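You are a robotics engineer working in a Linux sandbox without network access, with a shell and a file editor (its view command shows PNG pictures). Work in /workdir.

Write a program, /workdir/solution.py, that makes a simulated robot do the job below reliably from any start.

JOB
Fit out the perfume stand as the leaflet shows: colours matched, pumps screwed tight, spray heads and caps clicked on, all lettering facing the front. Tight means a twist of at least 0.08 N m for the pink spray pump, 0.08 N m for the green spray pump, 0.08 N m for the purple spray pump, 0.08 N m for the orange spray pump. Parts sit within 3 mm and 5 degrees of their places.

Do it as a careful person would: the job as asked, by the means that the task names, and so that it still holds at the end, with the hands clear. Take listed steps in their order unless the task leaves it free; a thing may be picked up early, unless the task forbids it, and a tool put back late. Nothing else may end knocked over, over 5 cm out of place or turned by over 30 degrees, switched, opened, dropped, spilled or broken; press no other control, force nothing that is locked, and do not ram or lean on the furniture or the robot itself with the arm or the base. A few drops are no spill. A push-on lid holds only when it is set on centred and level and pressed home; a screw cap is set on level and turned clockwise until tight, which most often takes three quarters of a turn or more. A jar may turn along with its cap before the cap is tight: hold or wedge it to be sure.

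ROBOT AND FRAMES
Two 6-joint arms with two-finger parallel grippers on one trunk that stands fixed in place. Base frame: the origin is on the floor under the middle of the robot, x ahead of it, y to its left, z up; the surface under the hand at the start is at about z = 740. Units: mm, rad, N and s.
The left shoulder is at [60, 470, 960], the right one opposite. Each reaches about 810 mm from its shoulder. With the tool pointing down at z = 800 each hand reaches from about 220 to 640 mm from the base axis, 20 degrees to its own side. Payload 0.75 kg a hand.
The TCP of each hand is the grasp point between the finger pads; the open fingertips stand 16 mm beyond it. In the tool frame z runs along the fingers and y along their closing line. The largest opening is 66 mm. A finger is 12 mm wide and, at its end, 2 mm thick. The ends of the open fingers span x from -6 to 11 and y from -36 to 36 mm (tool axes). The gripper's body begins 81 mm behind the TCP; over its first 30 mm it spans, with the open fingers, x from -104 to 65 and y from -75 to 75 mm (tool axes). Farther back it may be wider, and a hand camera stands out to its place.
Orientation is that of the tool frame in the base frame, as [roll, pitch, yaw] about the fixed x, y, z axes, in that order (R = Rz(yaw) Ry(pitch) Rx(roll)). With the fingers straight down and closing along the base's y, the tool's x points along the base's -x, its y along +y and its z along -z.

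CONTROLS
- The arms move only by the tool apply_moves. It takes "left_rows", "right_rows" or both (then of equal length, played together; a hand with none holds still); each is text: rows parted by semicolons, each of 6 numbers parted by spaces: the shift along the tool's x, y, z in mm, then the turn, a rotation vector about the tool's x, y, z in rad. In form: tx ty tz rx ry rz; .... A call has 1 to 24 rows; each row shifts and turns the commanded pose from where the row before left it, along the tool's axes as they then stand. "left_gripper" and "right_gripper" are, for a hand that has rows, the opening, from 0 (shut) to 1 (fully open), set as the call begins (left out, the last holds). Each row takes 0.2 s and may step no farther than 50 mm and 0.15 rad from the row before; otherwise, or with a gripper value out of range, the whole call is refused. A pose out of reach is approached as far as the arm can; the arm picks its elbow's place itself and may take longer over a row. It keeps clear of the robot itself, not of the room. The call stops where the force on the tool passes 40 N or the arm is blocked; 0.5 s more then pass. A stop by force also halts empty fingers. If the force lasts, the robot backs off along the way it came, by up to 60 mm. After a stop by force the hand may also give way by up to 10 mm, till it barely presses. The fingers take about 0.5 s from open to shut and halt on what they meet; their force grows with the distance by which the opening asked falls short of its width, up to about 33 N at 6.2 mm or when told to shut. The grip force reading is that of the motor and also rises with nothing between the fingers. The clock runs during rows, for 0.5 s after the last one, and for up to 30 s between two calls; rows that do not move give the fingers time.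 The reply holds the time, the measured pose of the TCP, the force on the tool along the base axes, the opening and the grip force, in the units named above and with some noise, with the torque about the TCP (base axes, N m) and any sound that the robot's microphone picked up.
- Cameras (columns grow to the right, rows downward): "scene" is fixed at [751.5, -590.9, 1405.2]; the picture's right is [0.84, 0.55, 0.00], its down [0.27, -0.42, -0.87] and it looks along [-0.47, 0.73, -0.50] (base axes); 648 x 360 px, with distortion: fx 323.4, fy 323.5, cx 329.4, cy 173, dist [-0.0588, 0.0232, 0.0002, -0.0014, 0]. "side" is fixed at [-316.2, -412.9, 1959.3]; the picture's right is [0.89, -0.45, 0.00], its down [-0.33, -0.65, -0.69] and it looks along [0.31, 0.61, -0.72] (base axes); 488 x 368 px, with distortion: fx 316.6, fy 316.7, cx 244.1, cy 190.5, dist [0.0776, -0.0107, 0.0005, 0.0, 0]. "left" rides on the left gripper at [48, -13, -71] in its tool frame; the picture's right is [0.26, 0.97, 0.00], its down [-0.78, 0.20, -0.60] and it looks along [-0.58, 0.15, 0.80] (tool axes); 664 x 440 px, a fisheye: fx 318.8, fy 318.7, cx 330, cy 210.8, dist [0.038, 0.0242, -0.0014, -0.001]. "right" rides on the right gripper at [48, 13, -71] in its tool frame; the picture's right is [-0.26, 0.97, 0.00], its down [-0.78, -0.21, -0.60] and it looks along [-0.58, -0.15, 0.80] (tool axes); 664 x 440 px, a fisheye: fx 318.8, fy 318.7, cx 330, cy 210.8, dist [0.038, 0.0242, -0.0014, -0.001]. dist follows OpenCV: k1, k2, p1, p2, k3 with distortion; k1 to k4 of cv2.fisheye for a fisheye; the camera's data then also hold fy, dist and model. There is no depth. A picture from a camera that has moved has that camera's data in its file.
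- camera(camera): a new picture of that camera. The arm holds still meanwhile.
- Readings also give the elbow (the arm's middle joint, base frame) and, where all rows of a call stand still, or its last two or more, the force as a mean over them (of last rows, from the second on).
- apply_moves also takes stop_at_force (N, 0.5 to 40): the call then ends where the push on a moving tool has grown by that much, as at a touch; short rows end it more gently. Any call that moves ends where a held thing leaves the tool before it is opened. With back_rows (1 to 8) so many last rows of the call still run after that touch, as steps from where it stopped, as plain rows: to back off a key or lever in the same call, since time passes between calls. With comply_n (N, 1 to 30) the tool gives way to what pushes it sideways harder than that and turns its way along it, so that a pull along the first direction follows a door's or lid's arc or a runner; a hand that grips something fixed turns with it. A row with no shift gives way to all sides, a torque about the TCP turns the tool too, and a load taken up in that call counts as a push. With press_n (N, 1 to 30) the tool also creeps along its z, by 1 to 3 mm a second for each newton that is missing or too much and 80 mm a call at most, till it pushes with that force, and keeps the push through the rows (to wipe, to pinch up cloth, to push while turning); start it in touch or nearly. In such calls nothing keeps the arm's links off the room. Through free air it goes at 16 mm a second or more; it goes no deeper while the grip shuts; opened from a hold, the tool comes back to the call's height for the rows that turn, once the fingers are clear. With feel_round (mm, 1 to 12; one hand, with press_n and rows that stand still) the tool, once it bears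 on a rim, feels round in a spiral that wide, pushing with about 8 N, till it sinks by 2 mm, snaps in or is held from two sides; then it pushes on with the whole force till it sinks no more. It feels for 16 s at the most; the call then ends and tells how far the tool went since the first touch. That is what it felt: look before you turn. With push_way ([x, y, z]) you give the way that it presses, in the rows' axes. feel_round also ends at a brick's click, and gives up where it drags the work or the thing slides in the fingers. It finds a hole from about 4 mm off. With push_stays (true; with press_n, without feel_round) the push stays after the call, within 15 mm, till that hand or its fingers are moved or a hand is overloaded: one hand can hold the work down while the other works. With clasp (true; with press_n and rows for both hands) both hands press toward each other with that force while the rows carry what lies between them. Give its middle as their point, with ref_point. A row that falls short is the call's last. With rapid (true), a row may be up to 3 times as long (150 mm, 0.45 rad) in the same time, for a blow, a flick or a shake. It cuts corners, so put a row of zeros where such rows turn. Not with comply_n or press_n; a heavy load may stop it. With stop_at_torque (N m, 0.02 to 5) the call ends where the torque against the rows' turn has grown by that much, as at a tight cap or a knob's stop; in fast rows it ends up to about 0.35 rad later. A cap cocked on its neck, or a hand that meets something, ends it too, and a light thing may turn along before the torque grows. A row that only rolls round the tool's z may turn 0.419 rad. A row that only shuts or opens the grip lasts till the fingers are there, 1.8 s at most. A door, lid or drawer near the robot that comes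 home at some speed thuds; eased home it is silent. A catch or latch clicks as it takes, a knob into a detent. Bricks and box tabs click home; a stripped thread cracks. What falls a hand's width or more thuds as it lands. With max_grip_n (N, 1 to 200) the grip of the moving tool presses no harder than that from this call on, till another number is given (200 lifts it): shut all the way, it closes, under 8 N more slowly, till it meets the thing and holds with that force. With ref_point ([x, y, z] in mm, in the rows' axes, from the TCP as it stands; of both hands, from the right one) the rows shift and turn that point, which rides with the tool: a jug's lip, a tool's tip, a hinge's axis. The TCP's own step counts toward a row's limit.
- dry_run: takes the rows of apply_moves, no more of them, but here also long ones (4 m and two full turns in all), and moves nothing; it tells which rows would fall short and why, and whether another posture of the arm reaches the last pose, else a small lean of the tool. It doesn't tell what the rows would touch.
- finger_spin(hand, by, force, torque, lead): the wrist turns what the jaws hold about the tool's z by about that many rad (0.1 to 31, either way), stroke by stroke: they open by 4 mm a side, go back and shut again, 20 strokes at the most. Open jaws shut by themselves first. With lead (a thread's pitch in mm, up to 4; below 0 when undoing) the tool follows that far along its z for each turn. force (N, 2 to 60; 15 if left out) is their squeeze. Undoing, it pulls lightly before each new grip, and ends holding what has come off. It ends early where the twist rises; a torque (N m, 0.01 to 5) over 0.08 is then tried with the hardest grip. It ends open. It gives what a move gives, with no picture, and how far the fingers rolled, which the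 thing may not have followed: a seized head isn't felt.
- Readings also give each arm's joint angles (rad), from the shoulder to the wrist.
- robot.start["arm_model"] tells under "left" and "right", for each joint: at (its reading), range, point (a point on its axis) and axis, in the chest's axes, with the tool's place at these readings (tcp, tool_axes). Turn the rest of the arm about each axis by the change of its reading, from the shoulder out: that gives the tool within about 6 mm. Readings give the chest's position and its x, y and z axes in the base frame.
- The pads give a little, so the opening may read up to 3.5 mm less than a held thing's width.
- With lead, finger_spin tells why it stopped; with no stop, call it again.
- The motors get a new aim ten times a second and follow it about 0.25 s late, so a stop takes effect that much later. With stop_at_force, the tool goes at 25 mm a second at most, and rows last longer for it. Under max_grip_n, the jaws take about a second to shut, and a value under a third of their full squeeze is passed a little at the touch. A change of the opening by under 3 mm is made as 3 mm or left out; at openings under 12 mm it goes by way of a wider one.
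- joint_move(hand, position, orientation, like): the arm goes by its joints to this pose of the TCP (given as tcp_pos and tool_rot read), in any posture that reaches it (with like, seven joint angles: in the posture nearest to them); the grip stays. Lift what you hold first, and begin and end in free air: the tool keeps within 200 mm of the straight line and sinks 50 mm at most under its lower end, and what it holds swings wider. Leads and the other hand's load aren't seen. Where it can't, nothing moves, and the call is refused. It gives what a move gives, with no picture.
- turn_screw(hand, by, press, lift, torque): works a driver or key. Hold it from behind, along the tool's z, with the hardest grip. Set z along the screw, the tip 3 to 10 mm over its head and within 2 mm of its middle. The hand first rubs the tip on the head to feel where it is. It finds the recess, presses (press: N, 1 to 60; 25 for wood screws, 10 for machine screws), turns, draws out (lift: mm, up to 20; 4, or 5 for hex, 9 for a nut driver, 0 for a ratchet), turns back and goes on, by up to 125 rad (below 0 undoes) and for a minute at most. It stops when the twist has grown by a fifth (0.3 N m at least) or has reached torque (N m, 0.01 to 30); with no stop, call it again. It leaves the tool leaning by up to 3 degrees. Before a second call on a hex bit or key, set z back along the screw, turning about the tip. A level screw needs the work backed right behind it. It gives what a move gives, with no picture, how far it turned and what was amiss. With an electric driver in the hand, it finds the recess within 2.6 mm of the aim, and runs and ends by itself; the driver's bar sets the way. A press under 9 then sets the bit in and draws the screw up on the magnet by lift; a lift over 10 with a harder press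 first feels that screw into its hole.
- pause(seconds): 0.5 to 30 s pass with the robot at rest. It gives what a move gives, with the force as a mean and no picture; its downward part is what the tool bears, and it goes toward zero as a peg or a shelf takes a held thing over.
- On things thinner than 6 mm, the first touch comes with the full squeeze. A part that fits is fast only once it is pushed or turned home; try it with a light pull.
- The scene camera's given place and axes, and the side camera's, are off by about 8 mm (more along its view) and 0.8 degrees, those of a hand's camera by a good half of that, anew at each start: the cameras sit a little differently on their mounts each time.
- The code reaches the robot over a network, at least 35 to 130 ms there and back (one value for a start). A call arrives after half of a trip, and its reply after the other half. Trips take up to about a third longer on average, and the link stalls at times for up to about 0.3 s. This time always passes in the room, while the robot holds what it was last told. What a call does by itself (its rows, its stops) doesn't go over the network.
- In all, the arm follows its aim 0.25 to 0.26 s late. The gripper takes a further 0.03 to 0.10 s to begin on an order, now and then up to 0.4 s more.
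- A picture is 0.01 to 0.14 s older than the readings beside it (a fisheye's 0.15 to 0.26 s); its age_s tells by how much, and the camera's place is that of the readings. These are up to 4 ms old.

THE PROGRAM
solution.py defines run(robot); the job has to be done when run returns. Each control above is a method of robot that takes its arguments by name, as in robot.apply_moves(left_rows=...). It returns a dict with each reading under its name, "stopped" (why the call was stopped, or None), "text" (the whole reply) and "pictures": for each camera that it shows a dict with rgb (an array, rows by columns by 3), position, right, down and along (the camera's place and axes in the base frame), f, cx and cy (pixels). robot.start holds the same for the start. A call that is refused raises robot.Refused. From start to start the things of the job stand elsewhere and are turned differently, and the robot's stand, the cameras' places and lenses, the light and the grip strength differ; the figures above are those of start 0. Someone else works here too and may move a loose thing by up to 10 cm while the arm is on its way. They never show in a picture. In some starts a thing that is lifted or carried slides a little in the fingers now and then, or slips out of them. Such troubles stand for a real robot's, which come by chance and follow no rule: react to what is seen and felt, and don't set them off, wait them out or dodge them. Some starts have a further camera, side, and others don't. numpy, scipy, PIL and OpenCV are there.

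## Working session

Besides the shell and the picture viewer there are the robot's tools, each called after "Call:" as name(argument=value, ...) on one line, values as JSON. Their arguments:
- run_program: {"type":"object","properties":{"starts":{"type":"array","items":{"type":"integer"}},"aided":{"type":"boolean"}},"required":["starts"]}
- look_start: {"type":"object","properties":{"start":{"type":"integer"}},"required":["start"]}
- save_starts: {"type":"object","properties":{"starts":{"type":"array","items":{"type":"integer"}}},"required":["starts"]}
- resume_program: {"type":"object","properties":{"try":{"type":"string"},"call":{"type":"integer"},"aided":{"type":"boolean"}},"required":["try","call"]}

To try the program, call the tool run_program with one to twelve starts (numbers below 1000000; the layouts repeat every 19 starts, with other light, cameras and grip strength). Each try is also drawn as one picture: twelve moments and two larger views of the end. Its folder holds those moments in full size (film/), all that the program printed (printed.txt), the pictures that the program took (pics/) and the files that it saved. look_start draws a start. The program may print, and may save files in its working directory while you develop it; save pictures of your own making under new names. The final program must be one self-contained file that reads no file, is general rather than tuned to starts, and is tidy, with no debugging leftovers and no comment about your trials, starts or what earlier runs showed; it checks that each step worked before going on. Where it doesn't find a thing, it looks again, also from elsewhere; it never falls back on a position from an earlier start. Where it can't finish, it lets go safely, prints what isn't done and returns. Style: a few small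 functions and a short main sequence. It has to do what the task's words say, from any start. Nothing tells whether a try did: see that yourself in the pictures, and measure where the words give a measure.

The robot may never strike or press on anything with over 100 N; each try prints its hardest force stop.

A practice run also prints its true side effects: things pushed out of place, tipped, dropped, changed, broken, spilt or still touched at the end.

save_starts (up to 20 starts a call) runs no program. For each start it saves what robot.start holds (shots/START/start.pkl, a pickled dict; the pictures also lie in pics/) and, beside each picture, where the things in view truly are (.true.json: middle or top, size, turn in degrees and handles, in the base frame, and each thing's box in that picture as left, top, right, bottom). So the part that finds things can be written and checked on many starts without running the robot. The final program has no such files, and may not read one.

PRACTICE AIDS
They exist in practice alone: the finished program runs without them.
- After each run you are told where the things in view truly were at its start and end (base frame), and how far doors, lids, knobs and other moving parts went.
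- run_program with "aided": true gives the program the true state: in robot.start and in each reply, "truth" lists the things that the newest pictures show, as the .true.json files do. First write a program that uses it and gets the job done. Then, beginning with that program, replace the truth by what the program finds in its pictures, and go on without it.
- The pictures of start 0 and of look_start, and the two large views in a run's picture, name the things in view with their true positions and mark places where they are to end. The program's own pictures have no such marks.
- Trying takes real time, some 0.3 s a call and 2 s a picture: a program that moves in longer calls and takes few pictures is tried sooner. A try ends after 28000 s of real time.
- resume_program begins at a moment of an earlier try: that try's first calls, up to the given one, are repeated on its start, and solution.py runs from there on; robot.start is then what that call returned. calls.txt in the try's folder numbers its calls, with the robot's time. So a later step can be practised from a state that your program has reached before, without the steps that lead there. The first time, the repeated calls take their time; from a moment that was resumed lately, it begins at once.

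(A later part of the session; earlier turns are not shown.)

View /workdir/runs/036_start321/film.png

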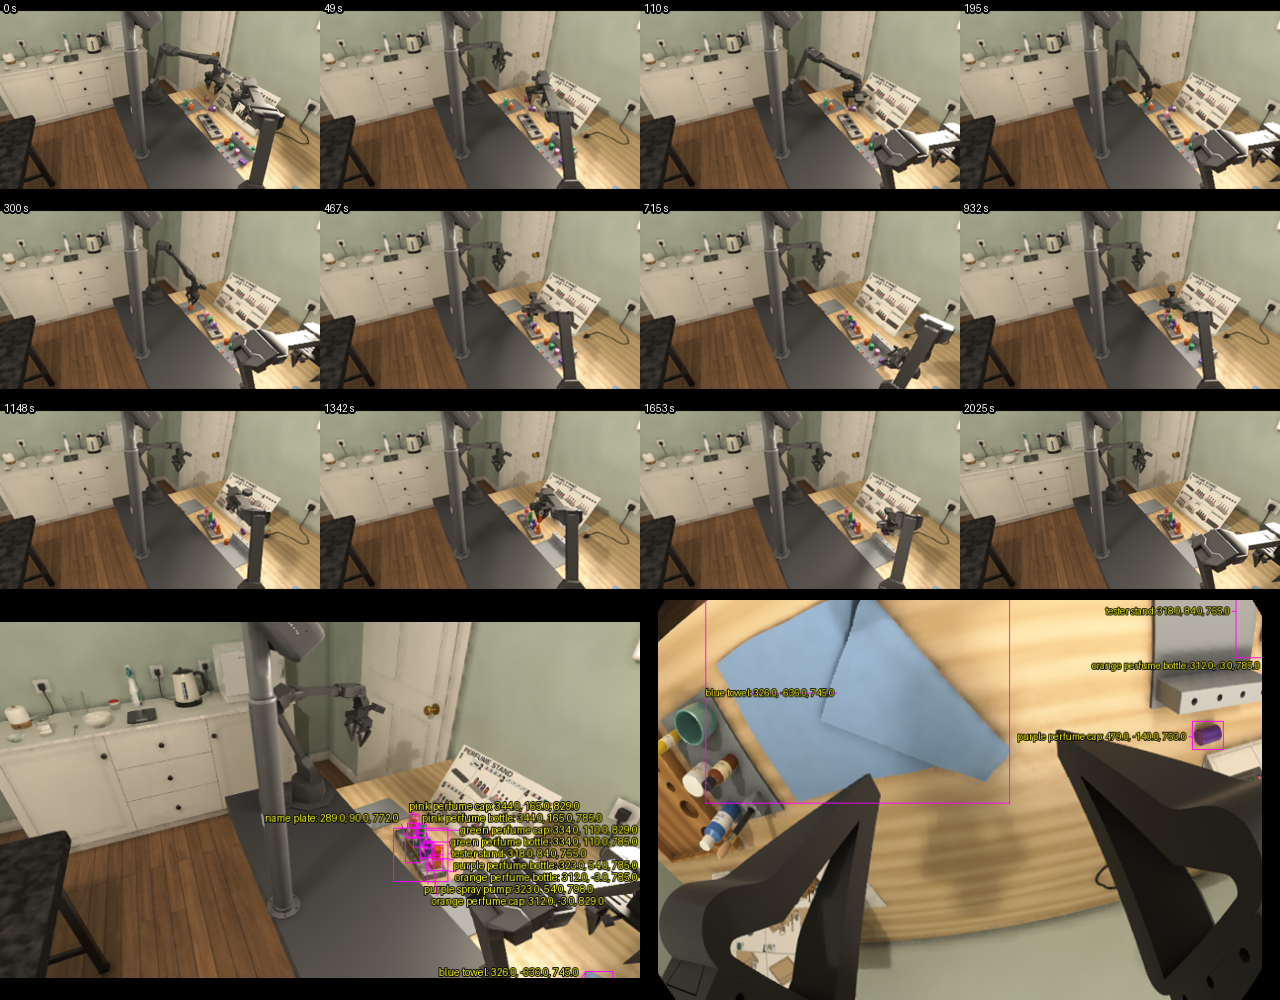

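```bash
cd /workdir && sed -n 28,135p src/j_work.py
```

```text
    return pivot @ frame(-side * PLATE_TIP * Y) @ inv(pivot)


def seat_of(bench, part):
    """Where a part belongs: in the stand, or on the bottle of its colour."""
    height, *way = SEATS[part.kind]
    base = bench.stand @ (shift(*SLOT) if part.kind == 'plate' else POCKET[part.colour])
    if part.kind in ROUND and bench.parts['bottle', part.colour].fitted:
        base = bench.parts['bottle', part.colour].pose
    pose = base @ shift(z=height)
    return Place([pose @ tipping(side) for side in (1, -1)] if part.kind == 'plate' else spun(part, pose), *way)


def resting_poses(part, spots):
    """Poses of a part on bare spots of the table. The long name plate reaches from one spot to another."""
    if part.kind in PLATE_FORMS:
        return [frame(np.arctan2(*(b - a)[1::-1]) * Z, (a + b) / 2)
                for a, b in itertools.permutations(spots, 2) if 65 < norm(b - a) < 100]
    yaws, middle = rad(np.arange(0, 360, 30)), part.body.mean(0) * Z
    standing = [frame(yaw * Z) for yaw in {'bottle': yaws, 'pump': []}.get(part.kind, [0])]
    side_up = np.round(np.arctan2(part.pose[2, 0], part.pose[2, 1]) / (np.pi / 2)) * np.pi / 2
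    lying = [frame(yaw * Z) @ frame(rad(100.5 if part.kind == 'pump' else 90) * X) @ frame(side_up * Z) for yaw in yaws
             if part.kind == 'pump' or part.pose[2, 2] < 0.5]
    return [shift(*spot - carry(turn, middle) * [1, 1, 0] - carry(turn, part.corners)[:, 2].min() * Z) @ turn
            for spot in spots for turn in standing + lying]


def rests_for(bench, part, room):
    """Places to set a part down in between: on the bare table, or in the rack."""
    rests = [Place(spun(part, pose), 0, 0, [5 if part.kind == 'plate' else 2]) for pose in resting_poses(part, bench.bare)
             if room.gap(room.wide, shift(z=TRAY_TOP + 8), carry(pose, part.corners[::3]) * [1, 1, 0]) > 0]
    holes = [hole for hole in bench.holes if part.kind == 'pump' and room.gap(room.tight, shift(*hole), 5 * RING) > -5
             and (part is bench.held or norm(hole - part.pose[:3, 3]) > 15)]
    return rests + [Place(spun(part, shift(*hole)), 48, 11, [2]) for hole in holes]


def place_costs(arms, part, handle, grasps, place, room):
    """For each arm and grasp, the cost at each of a place's poses.

    A hand that leans far seldom gets a part to click, and sees little of a seat. After a mishap it keeps more upright.
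    """
    poses, opening = np.array(place.poses), handle.width + 2 * handle.spare
    level = carry(poses[0], part.body)[:, 2].min() + 0.3
    tools = (poses[None] @ grasps[:, None]).reshape(-1, 4, 4)
    costs = hand_costs(arms, tools, room, opening, level, max(place.entry + 25, 50))
    upright = 0.8 if part.mishaps and place.entry and part.kind != 'pump' else 0.55 * (len(place.forces) > 1)
    return (costs + 10 * (-tools[:, 2, 2] < upright)).reshape(len(arms), len(grasps), -1)


def plan(bench, part):
    """The arm, the grasp and the place for the next move of a part. After mishaps, chance helps to choose others."""
    handles, back = HANDLES[part.kind], BRUSH * bench.stand[:3, 1] * (part.kind == 'plate')
    room = Room(bench.floor - 4, bench.furniture() + [solid + back for solid in bench.solids(part)])
    grasps, extras = map(np.array, zip(*(grasps_of(part.kind, handle) for handle in handles)))
    extras = extras[:, None] + np.random.default_rng(part.moves).uniform(0, 0.6 * min(part.mishaps, 3), (2, extras.shape[1]))

    def costs(place):
        return np.array([place_costs(bench.arms, part, *way, place, room) for way in zip(handles, grasps)])

    start = Place(spun(part, part.pose, range(-40, 41, 10)), 48 * (part.kind == 'pump' and part.pose[2, 2] > 0.9), 0, [])
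    index, goal = first_leg(lambda place: (costs(place).min(-1) + extras / 2).ravel(),
                            start, start if part.kind == 'slab' else seat_of(bench, part), rests_for(bench, part, room))
    if goal is None:
        lose(part, 'cannot be carried to its place')
    i, j, k = np.unravel_index(index, extras.shape)
    part.pose, pose = (place.poses[costs(place)[i, j, k].argmin()] for place in (start, goal))
    part.handle = handles[i]
    return bench.arms[j], grasps[i, k], goal._replace(poses=[pose])


def reach_round(bench, arm, tool, part):
    """Lowers the open fingers round a part."""
    opening, slack = part.handle.width + 2 * part.handle.spare, 1.8 if part.kind == 'bottle' else 1
    bench.move(arm, shift(z=bench.clearance(tool, max(opening, arm.opening), 20)) @ tool, opening, rest=1)
    for _ in range(4):
        miss = arm.descend(tool, part.handle.depth * Z, 1.3)
        if norm(miss[:2]) < 2.5 * slack and abs(miss[2]) < 2.2 * slack:
            return
        if miss[2] > 7.5:
            break
        bench.rise(arm, 30)
    raise Blocked('the %s hand did not get to its place' % arm.side)


def squeeze(arm, part, force):
    arm.grip(0, 6, max_grip_n=force)
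    note('grip', arm.opening, arm.reply[arm.side + '_gripper_force'])
    if not -2.5 < arm.opening - part.handle.width < 1.5:
        if part.kind in PLATE_FORMS:
            lose(part, 'does not lie as it seemed to')
        raise Trouble('the fingers did not close well on the ' + part.name)


def hold_of(arm, pose, grasp):
    """A part's pose in the hand that has closed on it. The fingers centre it and turn it square to themselves."""
    off = inv(arm.tool()) @ pose @ grasp
    return frame(turn_of(off) * Y, off[:3, 3] * [1, 0, 1]) @ inv(grasp)


def pick(bench, arm, part, grasp):
    """Takes a part and lifts it clear."""
    views = bench.look_along(arm, part.pose @ grasp, carry(part.pose, part.body))
    if locate(bench, part, views) or any(other.pose is None and not other.searches for other in bench.parts.values()):
        raise Trouble('things are not as they seemed')
    reach_round(bench, arm, part.pose @ grasp, part)
    if part.kind == 'slab':  # Its edges are so low that the fingertips have to touch what it lies on.
        arm.push(arm.tool()[2, 3] - part.handle.height, 3)
    squeeze(arm, part, part.handle.force)
```

```bash
cd /workdir && cat src/e_parts.py src/g_plan.py
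```

```text
# ---------------------------------------------------------------- the parts and how they look

COLOURS = ('pink', 'green', 'purple', 'orange')
STEPS = ('bottle', 'pump', 'head', 'cap', 'slab', 'plate')
ROUND, PLATE_FORMS = STEPS[1:4], STEPS[4:]
POCKET = {colour: shift(*middle - 20 * Z) for colour, middle in zip(COLOURS, POCKETS)}
RING = np.column_stack([f(np.arange(32) * np.pi / 16) for f in (np.cos, np.sin, np.zeros_like)])


def drum(radius, low, high, bevel=0.0):
    return np.vstack([r * RING + z * Z for r, z in ((radius - bevel, low), (radius, low + bevel),
                                                    (radius, high - bevel), (radius - bevel, high))])


def block(x, y, low, high, bevel=0.0):
    half, signs = np.array([x, y, (high - low) / 2]), np.array(list(itertools.product((-1, 1), repeat=3)))
    return np.vstack([signs * (half - bevel * (1 - axis)) for axis in np.eye(3)]) + (low + high) / 2 * Z


# Convex pieces of each kind of part, and whether they are painted. The front is towards -y.
# A slab is the name plate when it has fallen flat; its upper edge is then towards -y.
PIECES = {
    'bottle': [(block(15.9, 15.9, 0, 58.2, 1.3), True), (drum(7.5, 58.2, 70, 0.8), False)],
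    'pump': [(drum(12.3, 0, 2), True), (drum(9.6, 2, 14.8, 0.7), True), (drum(5, 14.8, 17.8), True),
             (drum(1.9, 17.8, 27, 0.3), False), (drum(3.2, -11, 0), False), (drum(1.5, -48, -11), False)],
    'head': [(drum(6.2, 0, 14.2, 0.5), True)],
    'cap': [(drum(13.1, 0, 39.4, 1.0), True)],
    'slab': [(block(60, 11, 0, 3), True)],
    'plate': [(block(60, 1.5, 0, 22), True)],
}
PLATE_IN_SLAB = frame(np.pi / 2 * X, (0, 11, 1.5))


def outlines(view, pose, pieces, spacing=3.0):
    """Points and tangents on each piece's outline that no other piece hides, and the outlines in pixels."""
    eye = carry(inv(pose), view.eye[:3, 3])
    chains, polygons = [], []
    for corners, _ in pieces:
        ahead = unit(corners.mean(0) - eye)
        across = unit(np.cross(ahead, (0.6, 0.7, 0.1)))
        flat = (corners - eye) @ np.array([across, np.cross(ahead, across)]).T / ((corners - eye) @ ahead)[:, None]
        hull = cv2.convexHull((flat * 320).astype(np.float32), clockwise=True, returnPoints=False)[:, 0]
        loop = np.r_[hull, hull[0]]
        length = np.r_[0, np.cumsum(norm(np.diff(flat[loop], axis=0), axis=1))] * 320
        at = np.linspace(0, length[-1], int(length[-1] / spacing) + 6, endpoint=False)
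        side = np.searchsorted(length, at, 'right') - 1
        edges = corners[loop[side + 1]] - corners[loop[side]]
        points = corners[loop[side]] + edges * ((at - length[side]) / np.diff(length)[side])[:, None]
        chains.append((points, unit(edges)))
        polygons.append(view.project(carry(pose, points)).astype(np.float32))
    seen = []
    for i, (points, tangents) in enumerate(chains):
        keep = np.ones(len(points), bool)
        for j, (corners, painted) in enumerate(pieces):
            low, high = corners[:, 2].min(), corners[:, 2].max()
            behind = (eye[2] > high) if pieces[i][0][:, 2].mean() > high else (eye[2] < low)
            if j != i and not (behind and painted != pieces[i][1]):
                keep &= np.array([cv2.pointPolygonTest(polygons[j], tuple(map(float, p)), True) < -1.5 for p in polygons[i]])
        seen.append((points[keep], tangents[keep]))
    return seen, polygons


# Name, range of hue, least saturation and least brightness. Later lines overrule earlier ones.
TINTS = (('glare', 0, 360, -1, 240), ('glare', 170, 350, 0.09, 200), ('wood', 24, 60, 0.13, 0), ('gold', 35, 56, 0.43, 0),
         ('pink', 315, 365, 0.24, 0), ('green', 85, 170, 0.24, 0), ('purple', 245, 298, 0.24, 0),
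         ('orange', 5, 23, 0.42, 0), ('orange', 5, 31, 0.62, 0), ('orange', 5, 35, 0.43, 215))
PALE_TINTS = (('wood', 45, 90, 0.06, 0), ('green', 125, 185, 0.12, 0), ('purple', 260, 297, 0.12, 0), ('pink', 297, 355, 0.08, 0))
LABEL = {name: i for i, name in enumerate([*COLOURS, 'gold', 'wood', 'grey', 'glare', 'hidden'])}


def sorted_by_tint(colours, white, tints, otherwise):
    hue, saturation, value = np.moveaxis(cv2.cvtColor((colours / white).astype(np.float32), cv2.COLOR_RGB2HSV), -1, 0)
    labels, brightness = np.full(hue.shape, LABEL[otherwise], np.uint8), colours.max(-1)
    saturation[saturation * value < 7] = 0
    for name, low, high, least, dimmest in tints:
        labels[((hue - low) % 360 < high - low) & (saturation > least) & (brightness > dimmest)] = LABEL[name]
    return labels


def labels_of(colours, white):
    """Sorts pixels by hue and saturation. Overexposed ones have lost the camera's colour cast."""
    labels = sorted_by_tint(colours, white, TINTS, 'grey')
    return np.where(labels == LABEL['glare'], sorted_by_tint(colours, 1, PALE_TINTS, 'glare'), labels)


def white_of(views, stand):
    """The colour that the grey top of the stand has in these pictures."""
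    grid = carry(stand, level_grid(np.arange(-115, 115, 3), np.r_[-38, -35, -22, -18, -14, -10, 34, 38], 0))
    colours = np.vstack([image[free] for image, free in (view.from_above(grid) for view in views)])
    return np.median(colours / colours.mean(1, keepdims=True), 0)


def paint_edge(view, colour, painted):
    def strength(profile):
        labels = labels_of(profile, view.arm.white)
        own, other = labels == LABEL[colour], (labels < LABEL['wood']) & (labels != LABEL[colour])
        inside, outside = own[:, :-8] | own[:, 2:-6], own[:, 8:]
        shining = (labels[:, :-8] == LABEL['glare']) & (labels[:, 8:] != LABEL['glare'])
        gate = np.select([outside, inside, shining], [0.1, 1, 0.7], 0.3) if painted else np.where(own[:, :-8], 0.1, 0.6)
        return np.minimum(any_edge(profile), 0.25 + 0.2 * any_edge(profile)) * gate * ~other[:, :-8]
    return strength


def part_edges(views, colour, *models):
    return lambda pose, reach: [Edges(view, pose, points, tangents, paint_edge(view, colour, painted), reach)
                                for view in views for pieces in models
                                for (points, tangents), (_, painted) in zip(outlines(view, pose, pieces)[0], pieces)
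                                if len(points)]


def patch(xs, zs, y):
    return np.array([(x, y, z) for x in xs for z in zs])


def disc(radius):
    return np.vstack([RING[::4] * 0.2, RING[::2] * 0.5, RING[1::2] * 0.75, RING]) * radius


# What tells apart the poses of a part that have the same outline: the step from one such pose to the next and
# their number; then the place, facing and size of the mark (a label, an opening or lettering), and its contrast.
Mark = collections.namedtuple('Mark', 'step count points facing size contrast')
MARKS = {'bottle': Mark(frame(np.pi / 2 * Z), 4, patch(np.linspace(-9, 9, 6), [26, 28, 30, 37, 39, 46], -15.9), -Y, 20, 0.35),
         'pump': Mark(np.eye(4), 1, disc(9), -Z, 0, 1),
         'head': Mark(frame(np.pi * X, 14.2 * Z), 2, disc(4), -Z, 8, 0.1),
         'cap': Mark(frame(np.pi * X, 39.4 * Z), 2, disc(10), -Z, 20, 0.14),
         'slab': Mark(frame(np.pi * Z), 2, carry(PLATE_IN_SLAB, patch(range(-45, 46), range(14, 18), 1.5)), Z, 8, 0.008),
         'plate': Mark(frame(np.pi * Z), 2, patch(range(-45, 46), [10.5, 12, 13.5, 15], -1.5), -Y, 8, 0.008)}


class Part:
    """A loose part. Its pose is None until it has been seen."""

    def __init__(self, kind, colour):
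        self.colour, self.name = colour, '%s %s' % (colour, kind)
        self.pose, self.last, self.handle, self.fitted, self.inspected = None, None, None, False, False
        self.searches, self.mishaps, self.moves, self.turned, self.tight = 0, 0, 0, 0.0, False
        self.take_form(kind)

    def take_form(self, kind):
        self.kind, self.pieces, self.mark, self.evidence = kind, PIECES[kind], MARKS[kind], np.zeros(MARKS[kind].count)
        self.corners = np.vstack([corners for corners, _ in self.pieces])
        self.top = [(block(60, 1.5, 9, 22), True)] if kind == 'plate' else self.pieces[:4]
        self.body = np.vstack([corners for corners, painted in self.top if painted])

    def done(self):
        return self.fitted and (self.tight or self.kind != 'pump')

    def solids(self):
        return [] if self.pose is None else [carry(self.pose, corners) for corners, _ in self.pieces]

    def middle(self):
        return carry(self.pose, self.body.mean(0))

    def alike(self):
        return [self.pose @ np.linalg.matrix_power(self.mark.step, k) for k in range(self.mark.count)]


# ---------------------------------------------------------------- room to move, and the choice of grasps

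CELL, MAP_CORNER, MAP_SIZE = 2.0, np.array([-100, -900]), (550, 900)
BASE_PLATE = block(140, 800, TABLE, 833) + 38 * X
PAD = 2.0
BODY = np.array([(x, y, z) for z, xs, ys in (
    (-60, (30, 48, 66), (-22, 0, 22)), (-81, (-35, -13, 8, 30), np.linspace(-75, 75, 8)), (-84, (-104, -81, -58), (-27, 0, 27)),
    (-111, (-35, 30), (-75, 75)), (-135, (-104, -70), (-27, 27)), (-150, (-45, 0, 45), (-45, 0, 45)),
    (-200, (-50, 0, 50), (-50, 0, 50))) for x in xs for y in ys])

# Where a part is held: height on it, depth beyond the tool point, width, spare room a side, force, and extra cost.
Handle = collections.namedtuple('Handle', 'height depth width spare force cost')
HANDLES = {'bottle': [Handle(46, 7, 32, 6, 25, 0), Handle(28, 7, 32, 6, 25, 2), Handle(12, 7, 32, 6, 25, 4)],
           'pump': [Handle(12, 10, 19.2, 6, 25, 0), Handle(14, 10, 19.2, 6, 25, 0.4)]
           + [Handle(height, 12, 3, 4, 15, 4) for height in (-17, -28, -41, -46)],
           'head': [Handle(8.5, 10, 12.4, 5, 200, 0), Handle(8.5, 13, 12.4, 5, 200, 2)],
           'cap': [Handle(26, 5, 26, 4, 20, 0)],
           'slab': [Handle(4.5, 15, 22, 4, 25, 0)],
           'plate': [Handle(18.5, 12.3, 3, 4, 200, 0)]}
PLATE_ASIDE = 40


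def cells(points):
    return (np.asarray(points)[..., :2] - MAP_CORNER) / CELL


def finger_points(opening):
    """Points all over both fingers, in the tool frame."""
    corners = fingers(opening)
    corners[..., 1] = np.clip(corners[..., 1], -opening / 2 - 27, opening / 2 + 27)
    shares = np.array([0, 0.08, 0.17, 0.3, 0.45, 0.65, 0.85])[:, None, None, None]
    sections = np.concatenate([corners[:, 0] + shares * (corners[:, 1] - corners[:, 0]), corners[:, 1:].swapaxes(0, 1)])
    weights = np.array([[(1 - a) * (1 - b), (1 - a) * b, a * (1 - b), a * b] for a in np.linspace(0, 1, 4) for b in (0, 0.5, 1)])
    return (weights @ sections).reshape(-1, 3)


class Room:
    """Height maps of the things on the table, widened by margins."""

    def __init__(self, floor, solids):
        heights = np.full(MAP_SIZE, floor, np.float32)
        for corners in sorted(solids, key=lambda corners: corners[:, 2].max()):
            hull = cv2.convexHull((cells(corners)[:, ::-1] * 8).round().astype(np.int32))
            cv2.fillConvexPoly(heights, hull, float(corners[:, 2].max()), shift=3)
        self.tight, self.easy, self.wide = (
            cv2.dilate(np.maximum(heights, floor + more), cv2.getStructuringElement(cv2.MORPH_ELLIPSE, (size, size)))
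            for size, more in ((3, 0), (7, 0), (15, 15)))
        self.narrow = cv2.erode(heights, cv2.getStructuringElement(cv2.MORPH_ELLIPSE, (3, 3)))

    @staticmethod
    def gap(heights, poses, points):
        """For each pose, how far its points stay above a height map."""
        spots = points @ poses[..., :3, :3].swapaxes(-1, -2) + poses[..., None, :3, 3]
        i, j = np.moveaxis(np.clip(cells(spots) + 0.5, 0, np.subtract(MAP_SIZE, 1)).astype(int), -1, 0)
        return (spots[..., 2] - heights[i, j]).min(-1)

    def headroom(self, poses, opening, load=None, close=False):
        """How far the hand and its load could sink and still travel safely, or at least pass close by."""
        points = np.vstack([finger_points(opening)[::2], BODY] + ([] if load is None else [load]))
        return self.gap(self.easy, poses, points) - 5 if close else self.gap(self.wide, poses, points) - 15


def route(arm, goal, room, opening, load=None):
    """A joint path to a pose that keeps clear of everything, by rising and pulling in at its ends if need be."""
    ends = np.array([arm.tool(), goal])
    turns = [[q for rise, pull in ((0, 0), (25, 0), (60, 0), (30, 30), (110, 0), (60, 70), (110, 50), (160, 100), (160, 200))
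              for q in [arm.solve(shift(*rise * Z + pull * unit((arm.shoulder - end[:3, 3]) * [1, 1, 0])) @ end)]
              if within_limits(q, -0.05) or not rise] for end in ends]
    ways = [np.array([arm.joints, a, b, turns[1][0]]) for a, b in itertools.product(*turns) if within_limits(turns[1][0], -0.05)]
    ways.sort(key=lambda stops: abs(np.diff(stops, axis=0)).max(1).sum())
    for close in (False, True):
        least = min(room.headroom(ends, opening, load, close).min(), 0) - 1
        for path in map(joint_path, ways):
            steps = np.vstack([np.linspace(a, b, 4)[1:] for a, b in zip([arm.joints, *path], path)])
            if all(room.headroom(arm.tool(q), opening, load, close) >= least for q in steps):
                return path
    raise NoWay('the %s hand finds no free way' % arm.side)


def grasps_of(kind, handle):
    """Tool poses in the part's frame, from above and leaning about the closing line, and their extra costs."""
    spins = rad((90, 270) if kind in ROUND else (0, 90, 180, 270) if kind == 'bottle' else (0, 180))
    asides = {'plate': (PLATE_ASIDE, -PLATE_ASIDE), 'slab': (0, 25, -25)}.get(kind, [0])
    leans = rad(np.r_[0, np.outer([5, 10, 15, 20, 30, 40, 50, 60, 75, 90, 100, 110, 125], [1, -1]).ravel()])
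    grasps = [(frame(spin * Z, (aside, 0, handle.height + 2.5 * abs(np.sin(lean)) * (kind == 'pump')))
               @ frame((np.pi + lean) * Y) @ shift(-PAD, 0, -handle.depth),
               handle.cost + abs(lean) + 2 * lean ** 2 * (kind in ROUND) + abs(aside) / 100 * (kind == 'slab'))
              for spin in spins for lean in leans for aside in asides]
    return tuple(map(np.array, zip(*grasps)))


def hand_costs(arms, tools, room, opening, level, lift):
    """For each arm and tool pose, how awkward it is to come down to it. Infinite where that cannot be done."""
    costs = np.full((len(arms), len(tools)), np.inf)
    usable = np.flatnonzero((abs(tools[:, 2, 1]) < 0.66) & (tools[:, 2, 2] < -0.35))
    usable = usable[np.any([arm.reaches(tools[usable], 0.03) for arm in arms], 0)]
    if not len(usable):
        return costs
    tools, tips = tools[usable], finger_points(opening)
    body = room.gap(room.wide, tools, BODY)
    free = (room.gap(room.narrow, tools, tips) > 0.5) & (body > -2) & ((tools[:, 2, :3] @ tips.T).min(1) + tools[:, 2, 3] > level)
    cost = 2 * np.arccos(-tools[:, 2, 2].clip(-1, 1)) + 8 * abs(tools[:, 2, 1]) + np.maximum(8 - body, 0) / 3
    cost += 1.5 * (room.gap(room.easy, tools, tips) < 0.5) + 10 * (room.gap(room.tight, tools, tips) < 0.5)
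    hovers = tools.copy()
    hovers[:, 2, 3] += np.maximum(-room.headroom(tools, opening), lift)
    for row, arm in zip(costs, arms):
        joints = np.array([arm.solve(tools), arm.solve(hovers)])
        margins = np.minimum(joints - LOWEST, HIGHEST - joints).min(0)
        strain = (np.clip(1 - margins / 0.35, 0, 1) ** 2).sum(1) + 0.1 * abs(joints[0, :, 5])
        strain += 2 * np.clip(1.3 - joints[0, :, 2], 0, 1) ** 2
        row[usable] = np.where(free & (margins > 0.03).all(1), cost + 2 * strain, np.inf)
    return costs


def first_leg(costs, start, goal, rests):
    """The hand and grasp (as an index) and the place to carry a part to: the goal, else a rest on the way to it."""
    places, table, here, rest_table = [goal], costs(goal)[None], costs(start), None
    best = np.inf, None, None
    for _ in range(4):
        i, grasp = np.unravel_index(np.argmin(table + here), table.shape)
        if table[i, grasp] + here[grasp] < best[0]:
            best = table[i, grasp] + here[grasp], grasp, places[i]
        if best[0] < 8 or not rests:
            break
        rest_table = np.array([costs(place) for place in rests]) if rest_table is None else rest_table
        places, table = rests, rest_table + (rest_table + table.min(0)).min(1, keepdims=True) + 4
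    note('plan', round(best[0], 1))
    return best[1:]
```

```bash
cd /workdir && sed -n 390,470p runs/036_start321/trace.txt | cut -c1-200
```

```text
c630 t992 v128 TRANSFER purple cap right lean [39.96 50.03] True [325.69  54.81 810.63]
c635 t1001 v130 locate purple cap [-2.5  -2.4   1.17] [-0.26 -0.08  0.18] 2.00
c637 t1004 v130 lead [-0.43 -1.76 17.93]
c638 t1005 v130 glide [ 0.89  6.32 -9.09] [-1.42 -2.11 -0.41]
c639 t1006 v130 glide [ 2.78  2.   -7.65] [0.07 0.12 1.22]
c640 t1009 v130 grip 26.10 16.50
c645 t1017 v132 hold purple cap [-0.82  0.23 -1.84] [0.04 0.3  0.03] [0.71] 119 26.10
c645 t1017 v132 stand [-0.19 -1.42 -0.4 ] [-0.32 -0.17 -0.32] 0.94 180
c645 t1017 v132 stack purple head [0.29 0.76 0.04] 0.88 0.94 35
c647 t1019 v133 hold purple cap [ 0.    0.09 -0.19] [-0.    0.99  0.02] [0.89] 44 26.10
c648 t1020 v133 lead [ 0.87  1.8  18.63]
c649 t1022 v133 glide [ -1.3   -4.53 -14.08] [0.11 1.48 1.45]
c650 t1023 v133 glide [-1.04 -2.36 -9.3 ] [0.23 0.88 0.65]
c651 t1024 v133 glide [-0.48 -0.99 -7.56] [ 0.07  0.38 -0.  ]
c652 t1025 v133 glide [ -2.54   0.48 -11.87] [ 0.08 -0.89 -0.84]
c653 t1027 v133 glide [-0.3  -0.13 -9.58] [0.06 0.01 0.38]
c654 t1028 v133 push 9 -1.24 (5.60 5.70 12.00) 5
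c655 t1030 v133 push 14 -3.33 (6.50 7.80 14.90) 5
c656 t1032 v133 push 19 -4.61 (8.50 13.20 22.60) 5
c663 t1041 v135 hold purple cap [ 0.21 -0.11 -6.33] [ 0.1  -1.   -0.03] [0.77] 138 26.10
c663 t1041 v135 stand [-0.18 -0.1  -0.33] [-0.31 -0.14  0.05] 0.96 173
c663 t1041 v135 stack purple head [-0.11  0.38 -0.07] 0.87 0.91 34
c665 t1043 v136 hold purple cap [-0.24  0.08 -0.41] [ 0.07 -0.05  0.  ] [0.88] 57 26.10
c666 t1044 v136 lead [ 0.17  0.99 15.76]
c667 t1045 v136 glide [ -0.63  -4.45 -12.1 ] [0.   1.71 1.56]
c668 t1046 v136 glide [-0.91 -2.58 -9.4 ] [-0.63  0.42  0.25]
c669 t1047 v136 glide [ 0.4  -0.52 -7.19] [-0.5   0.49  0.7 ]
c670 t1049 v136 glide [  0.11  -0.67 -12.58] [ 0.29 -0.17 -0.82]
c671 t1050 v136 glide [-2.43  0.92 -9.58] [ 0.26 -0.19  1.92]
c672 t1052 v136 push 9 3.71 (1.20 2.40 18.50) 5
c679 t1060 v138 hold purple cap [ 0.    0.11 -0.85] [ 0.39 -2.58  0.02] [0.73] 142 26.10
c679 t1060 v138 stand [ 0.1 -0.2  0.1] [-0.37 -0.18 -0.04] 0.97 159
c679 t1060 v138 stack purple head [-0.23 -0.09 -0.1 ] 0.88 0.92 38
c681 t1062 v139 hold purple cap [-0.1   0.03 -0.02] [ 0.04 -0.53 -0.  ] [0.86] 64 26.10
c682 t1063 v139 lead [ 1.09  2.64 19.4 ]
c683 t1064 v139 glide [ -3.63  -5.17 -15.63] [-0.98 -0.23 -0.15]
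c684 t1066 v139 glide [ 0.2  -0.59 -7.78] [-0.63  0.38 -0.01]
c685 t1067 v139 glide [ 0.42 -0.47 -6.93] [ 0.53 -0.16  0.13]
c686 t1068 v139 glide [ -2.98   0.73 -12.25] [ 0.81 -1.42 -0.52]
c687 t1069 v139 glide [ 2.62  3.21 -5.77] [0.31 1.84 4.27]
c688 t1071 v139 push 9 7.70 (-9.00 -11.20 22.30) 5
c695 t1079 v141 hold purple cap [0.08 0.04 0.09] [ 0.13 -4.07  0.01] [0.59 0.48 0.34 0.49 0.48 0.02 0.49 0.46 0.01] 153 26.10
c695 t1079 v141 stand [-0.01 -0.    0.13] [-0.25 -0.23  0.02] 0.97 159
c695 t1079 v141 stack purple head [-0.26 -0.94  0.2 ] 0.89 0.90 42
c697 t1082 v142 hold purple cap [-0.04 -0.1   0.3 ] [ 0.11 -1.52 -0.01] [0.8] 70 26.10
c698 t1083 v142 lead [ 0.25  2.57 17.41]
c699 t1084 v142 glide [ -1.29  -4.88 -14.  ] [1.35 1.   0.22]
c700 t1085 v142 glide [-4.34 -0.73 -8.03] [ 0.18 -0.76  0.56]
c701 t1086 v142 glide [ 2.34  3.52 -3.68] [ 0.14 -1.02 -1.93]
c702 t1087 v142 glide [-0.11  1.21 -9.78] [-0.26  0.69  1.02]
c703 t1089 v142 glide [ -0.29  -0.11 -11.46] [0.84 2.64 7.95]
c710 t1096 v144 hold purple cap [ 0.28  0.17 -0.32] [-0.21 -4.67 -0.02] [0.65] 184 26.10
c710 t1096 v144 stand [-0.1  -0.22 -0.38] [-0.22 -0.22  0.02] 0.97 130
c710 t1096 v144 stack purple head [-0.23  0.84 -0.41] 0.91 0.88 32
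c712 t1098 v145 hold purple cap [ 0.1  -0.25  0.49] [ 0.03 -1.99  0.03] [0.76] 83 26.10
c713 t1099 v145 lead [-1.5  -0.04 18.94]
c714 t1101 v145 glide [ 3.32  2.11 -6.78] [-0.74 -0.42 -1.77]
c715 t1102 v145 glide [ 1.41  1.1  -6.28] [-0.57 -0.14 -0.4 ]
c716 t1103 v145 glide [ 0.54  0.08 -6.63] [-0.21  0.26  0.16]
c717 t1104 v145 glide [  0.21  -0.38 -12.24] [ 3.08  1.92 13.63]
c720 t1108 v145 TROUBLE the purple cap does not go into its seat 
c726 t1119 v146 hold purple cap [-0.24 -0.15  0.12] [ 0.03  0.38 -0.12] [0.87] 104 26.10
c727 t1120 v146 lead [-1.36 -0.06 18.91]
c728 t1122 v146 glide [ 4.17  2.51 -6.67] [-1.91  0.05 -1.46]
c729 t1123 v146 glide [ 2.41  0.68 -6.56] [1.37 0.59 0.56]
c730 t1124 v146 push 2 2.19 (-9.60 -8.40 7.40) 5
c743 t1148 v151 identify purple cap ([483.16 -78.11 753.22] [0.5  0.87 0.01]) [ 0. -0.]
c745 t1153 v152 inspect purple cap True [ 0. -0.]
c747 t1159 v153 inspect purple cap True [1. 0.]
c747 t1159 v153 plan 19.20
c747 t1159 v153 TRANSFER purple cap right lean [30.57 59.99] True [324.6   53.83 809.42]
c752 t1169 v155 locate purple cap [ 0.56 -0.23  0.64] [ 0.12 -0.03 -0.73] 1.32
c754 t1171 v155 lead [ 2.22  1.64 21.32]
c755 t1173 v155 glide [ -3.36  -2.3  -13.2 ] [-0.2   0.75  0.29]
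c756 t1174 v155 glide [ 5.8   0.95 -4.26] [-1.53 -0.86  1.48]
c757 t1175 v155 glide [ 1.54  0.82 -2.05] [1.35 0.29 1.81]
c758 t1177 v155 grip 26.10 16.20
c764 t1188 v157 hold purple cap [-0.64 -0.07  0.98] [ 0.11 -1.93  0.02] [ 0.48  0.35  0.38  0.39  0.34  0.36  0.38  0.3  -0.03] 145 26.10
c764 t1188 v157 stand [-0.15  1.52  0.66] [-0.11 -0.23 -0.08] 0.98 125
c764 t1188 v157 stack purple head [-0.48 -0.31 -0.54] 0.96 1.00 48
c766 t1190 v158 hold purple cap [-0.08 -0.01 -0.19] [ 0.18 -0.5   0.01] [0.76] 66 26.10
```

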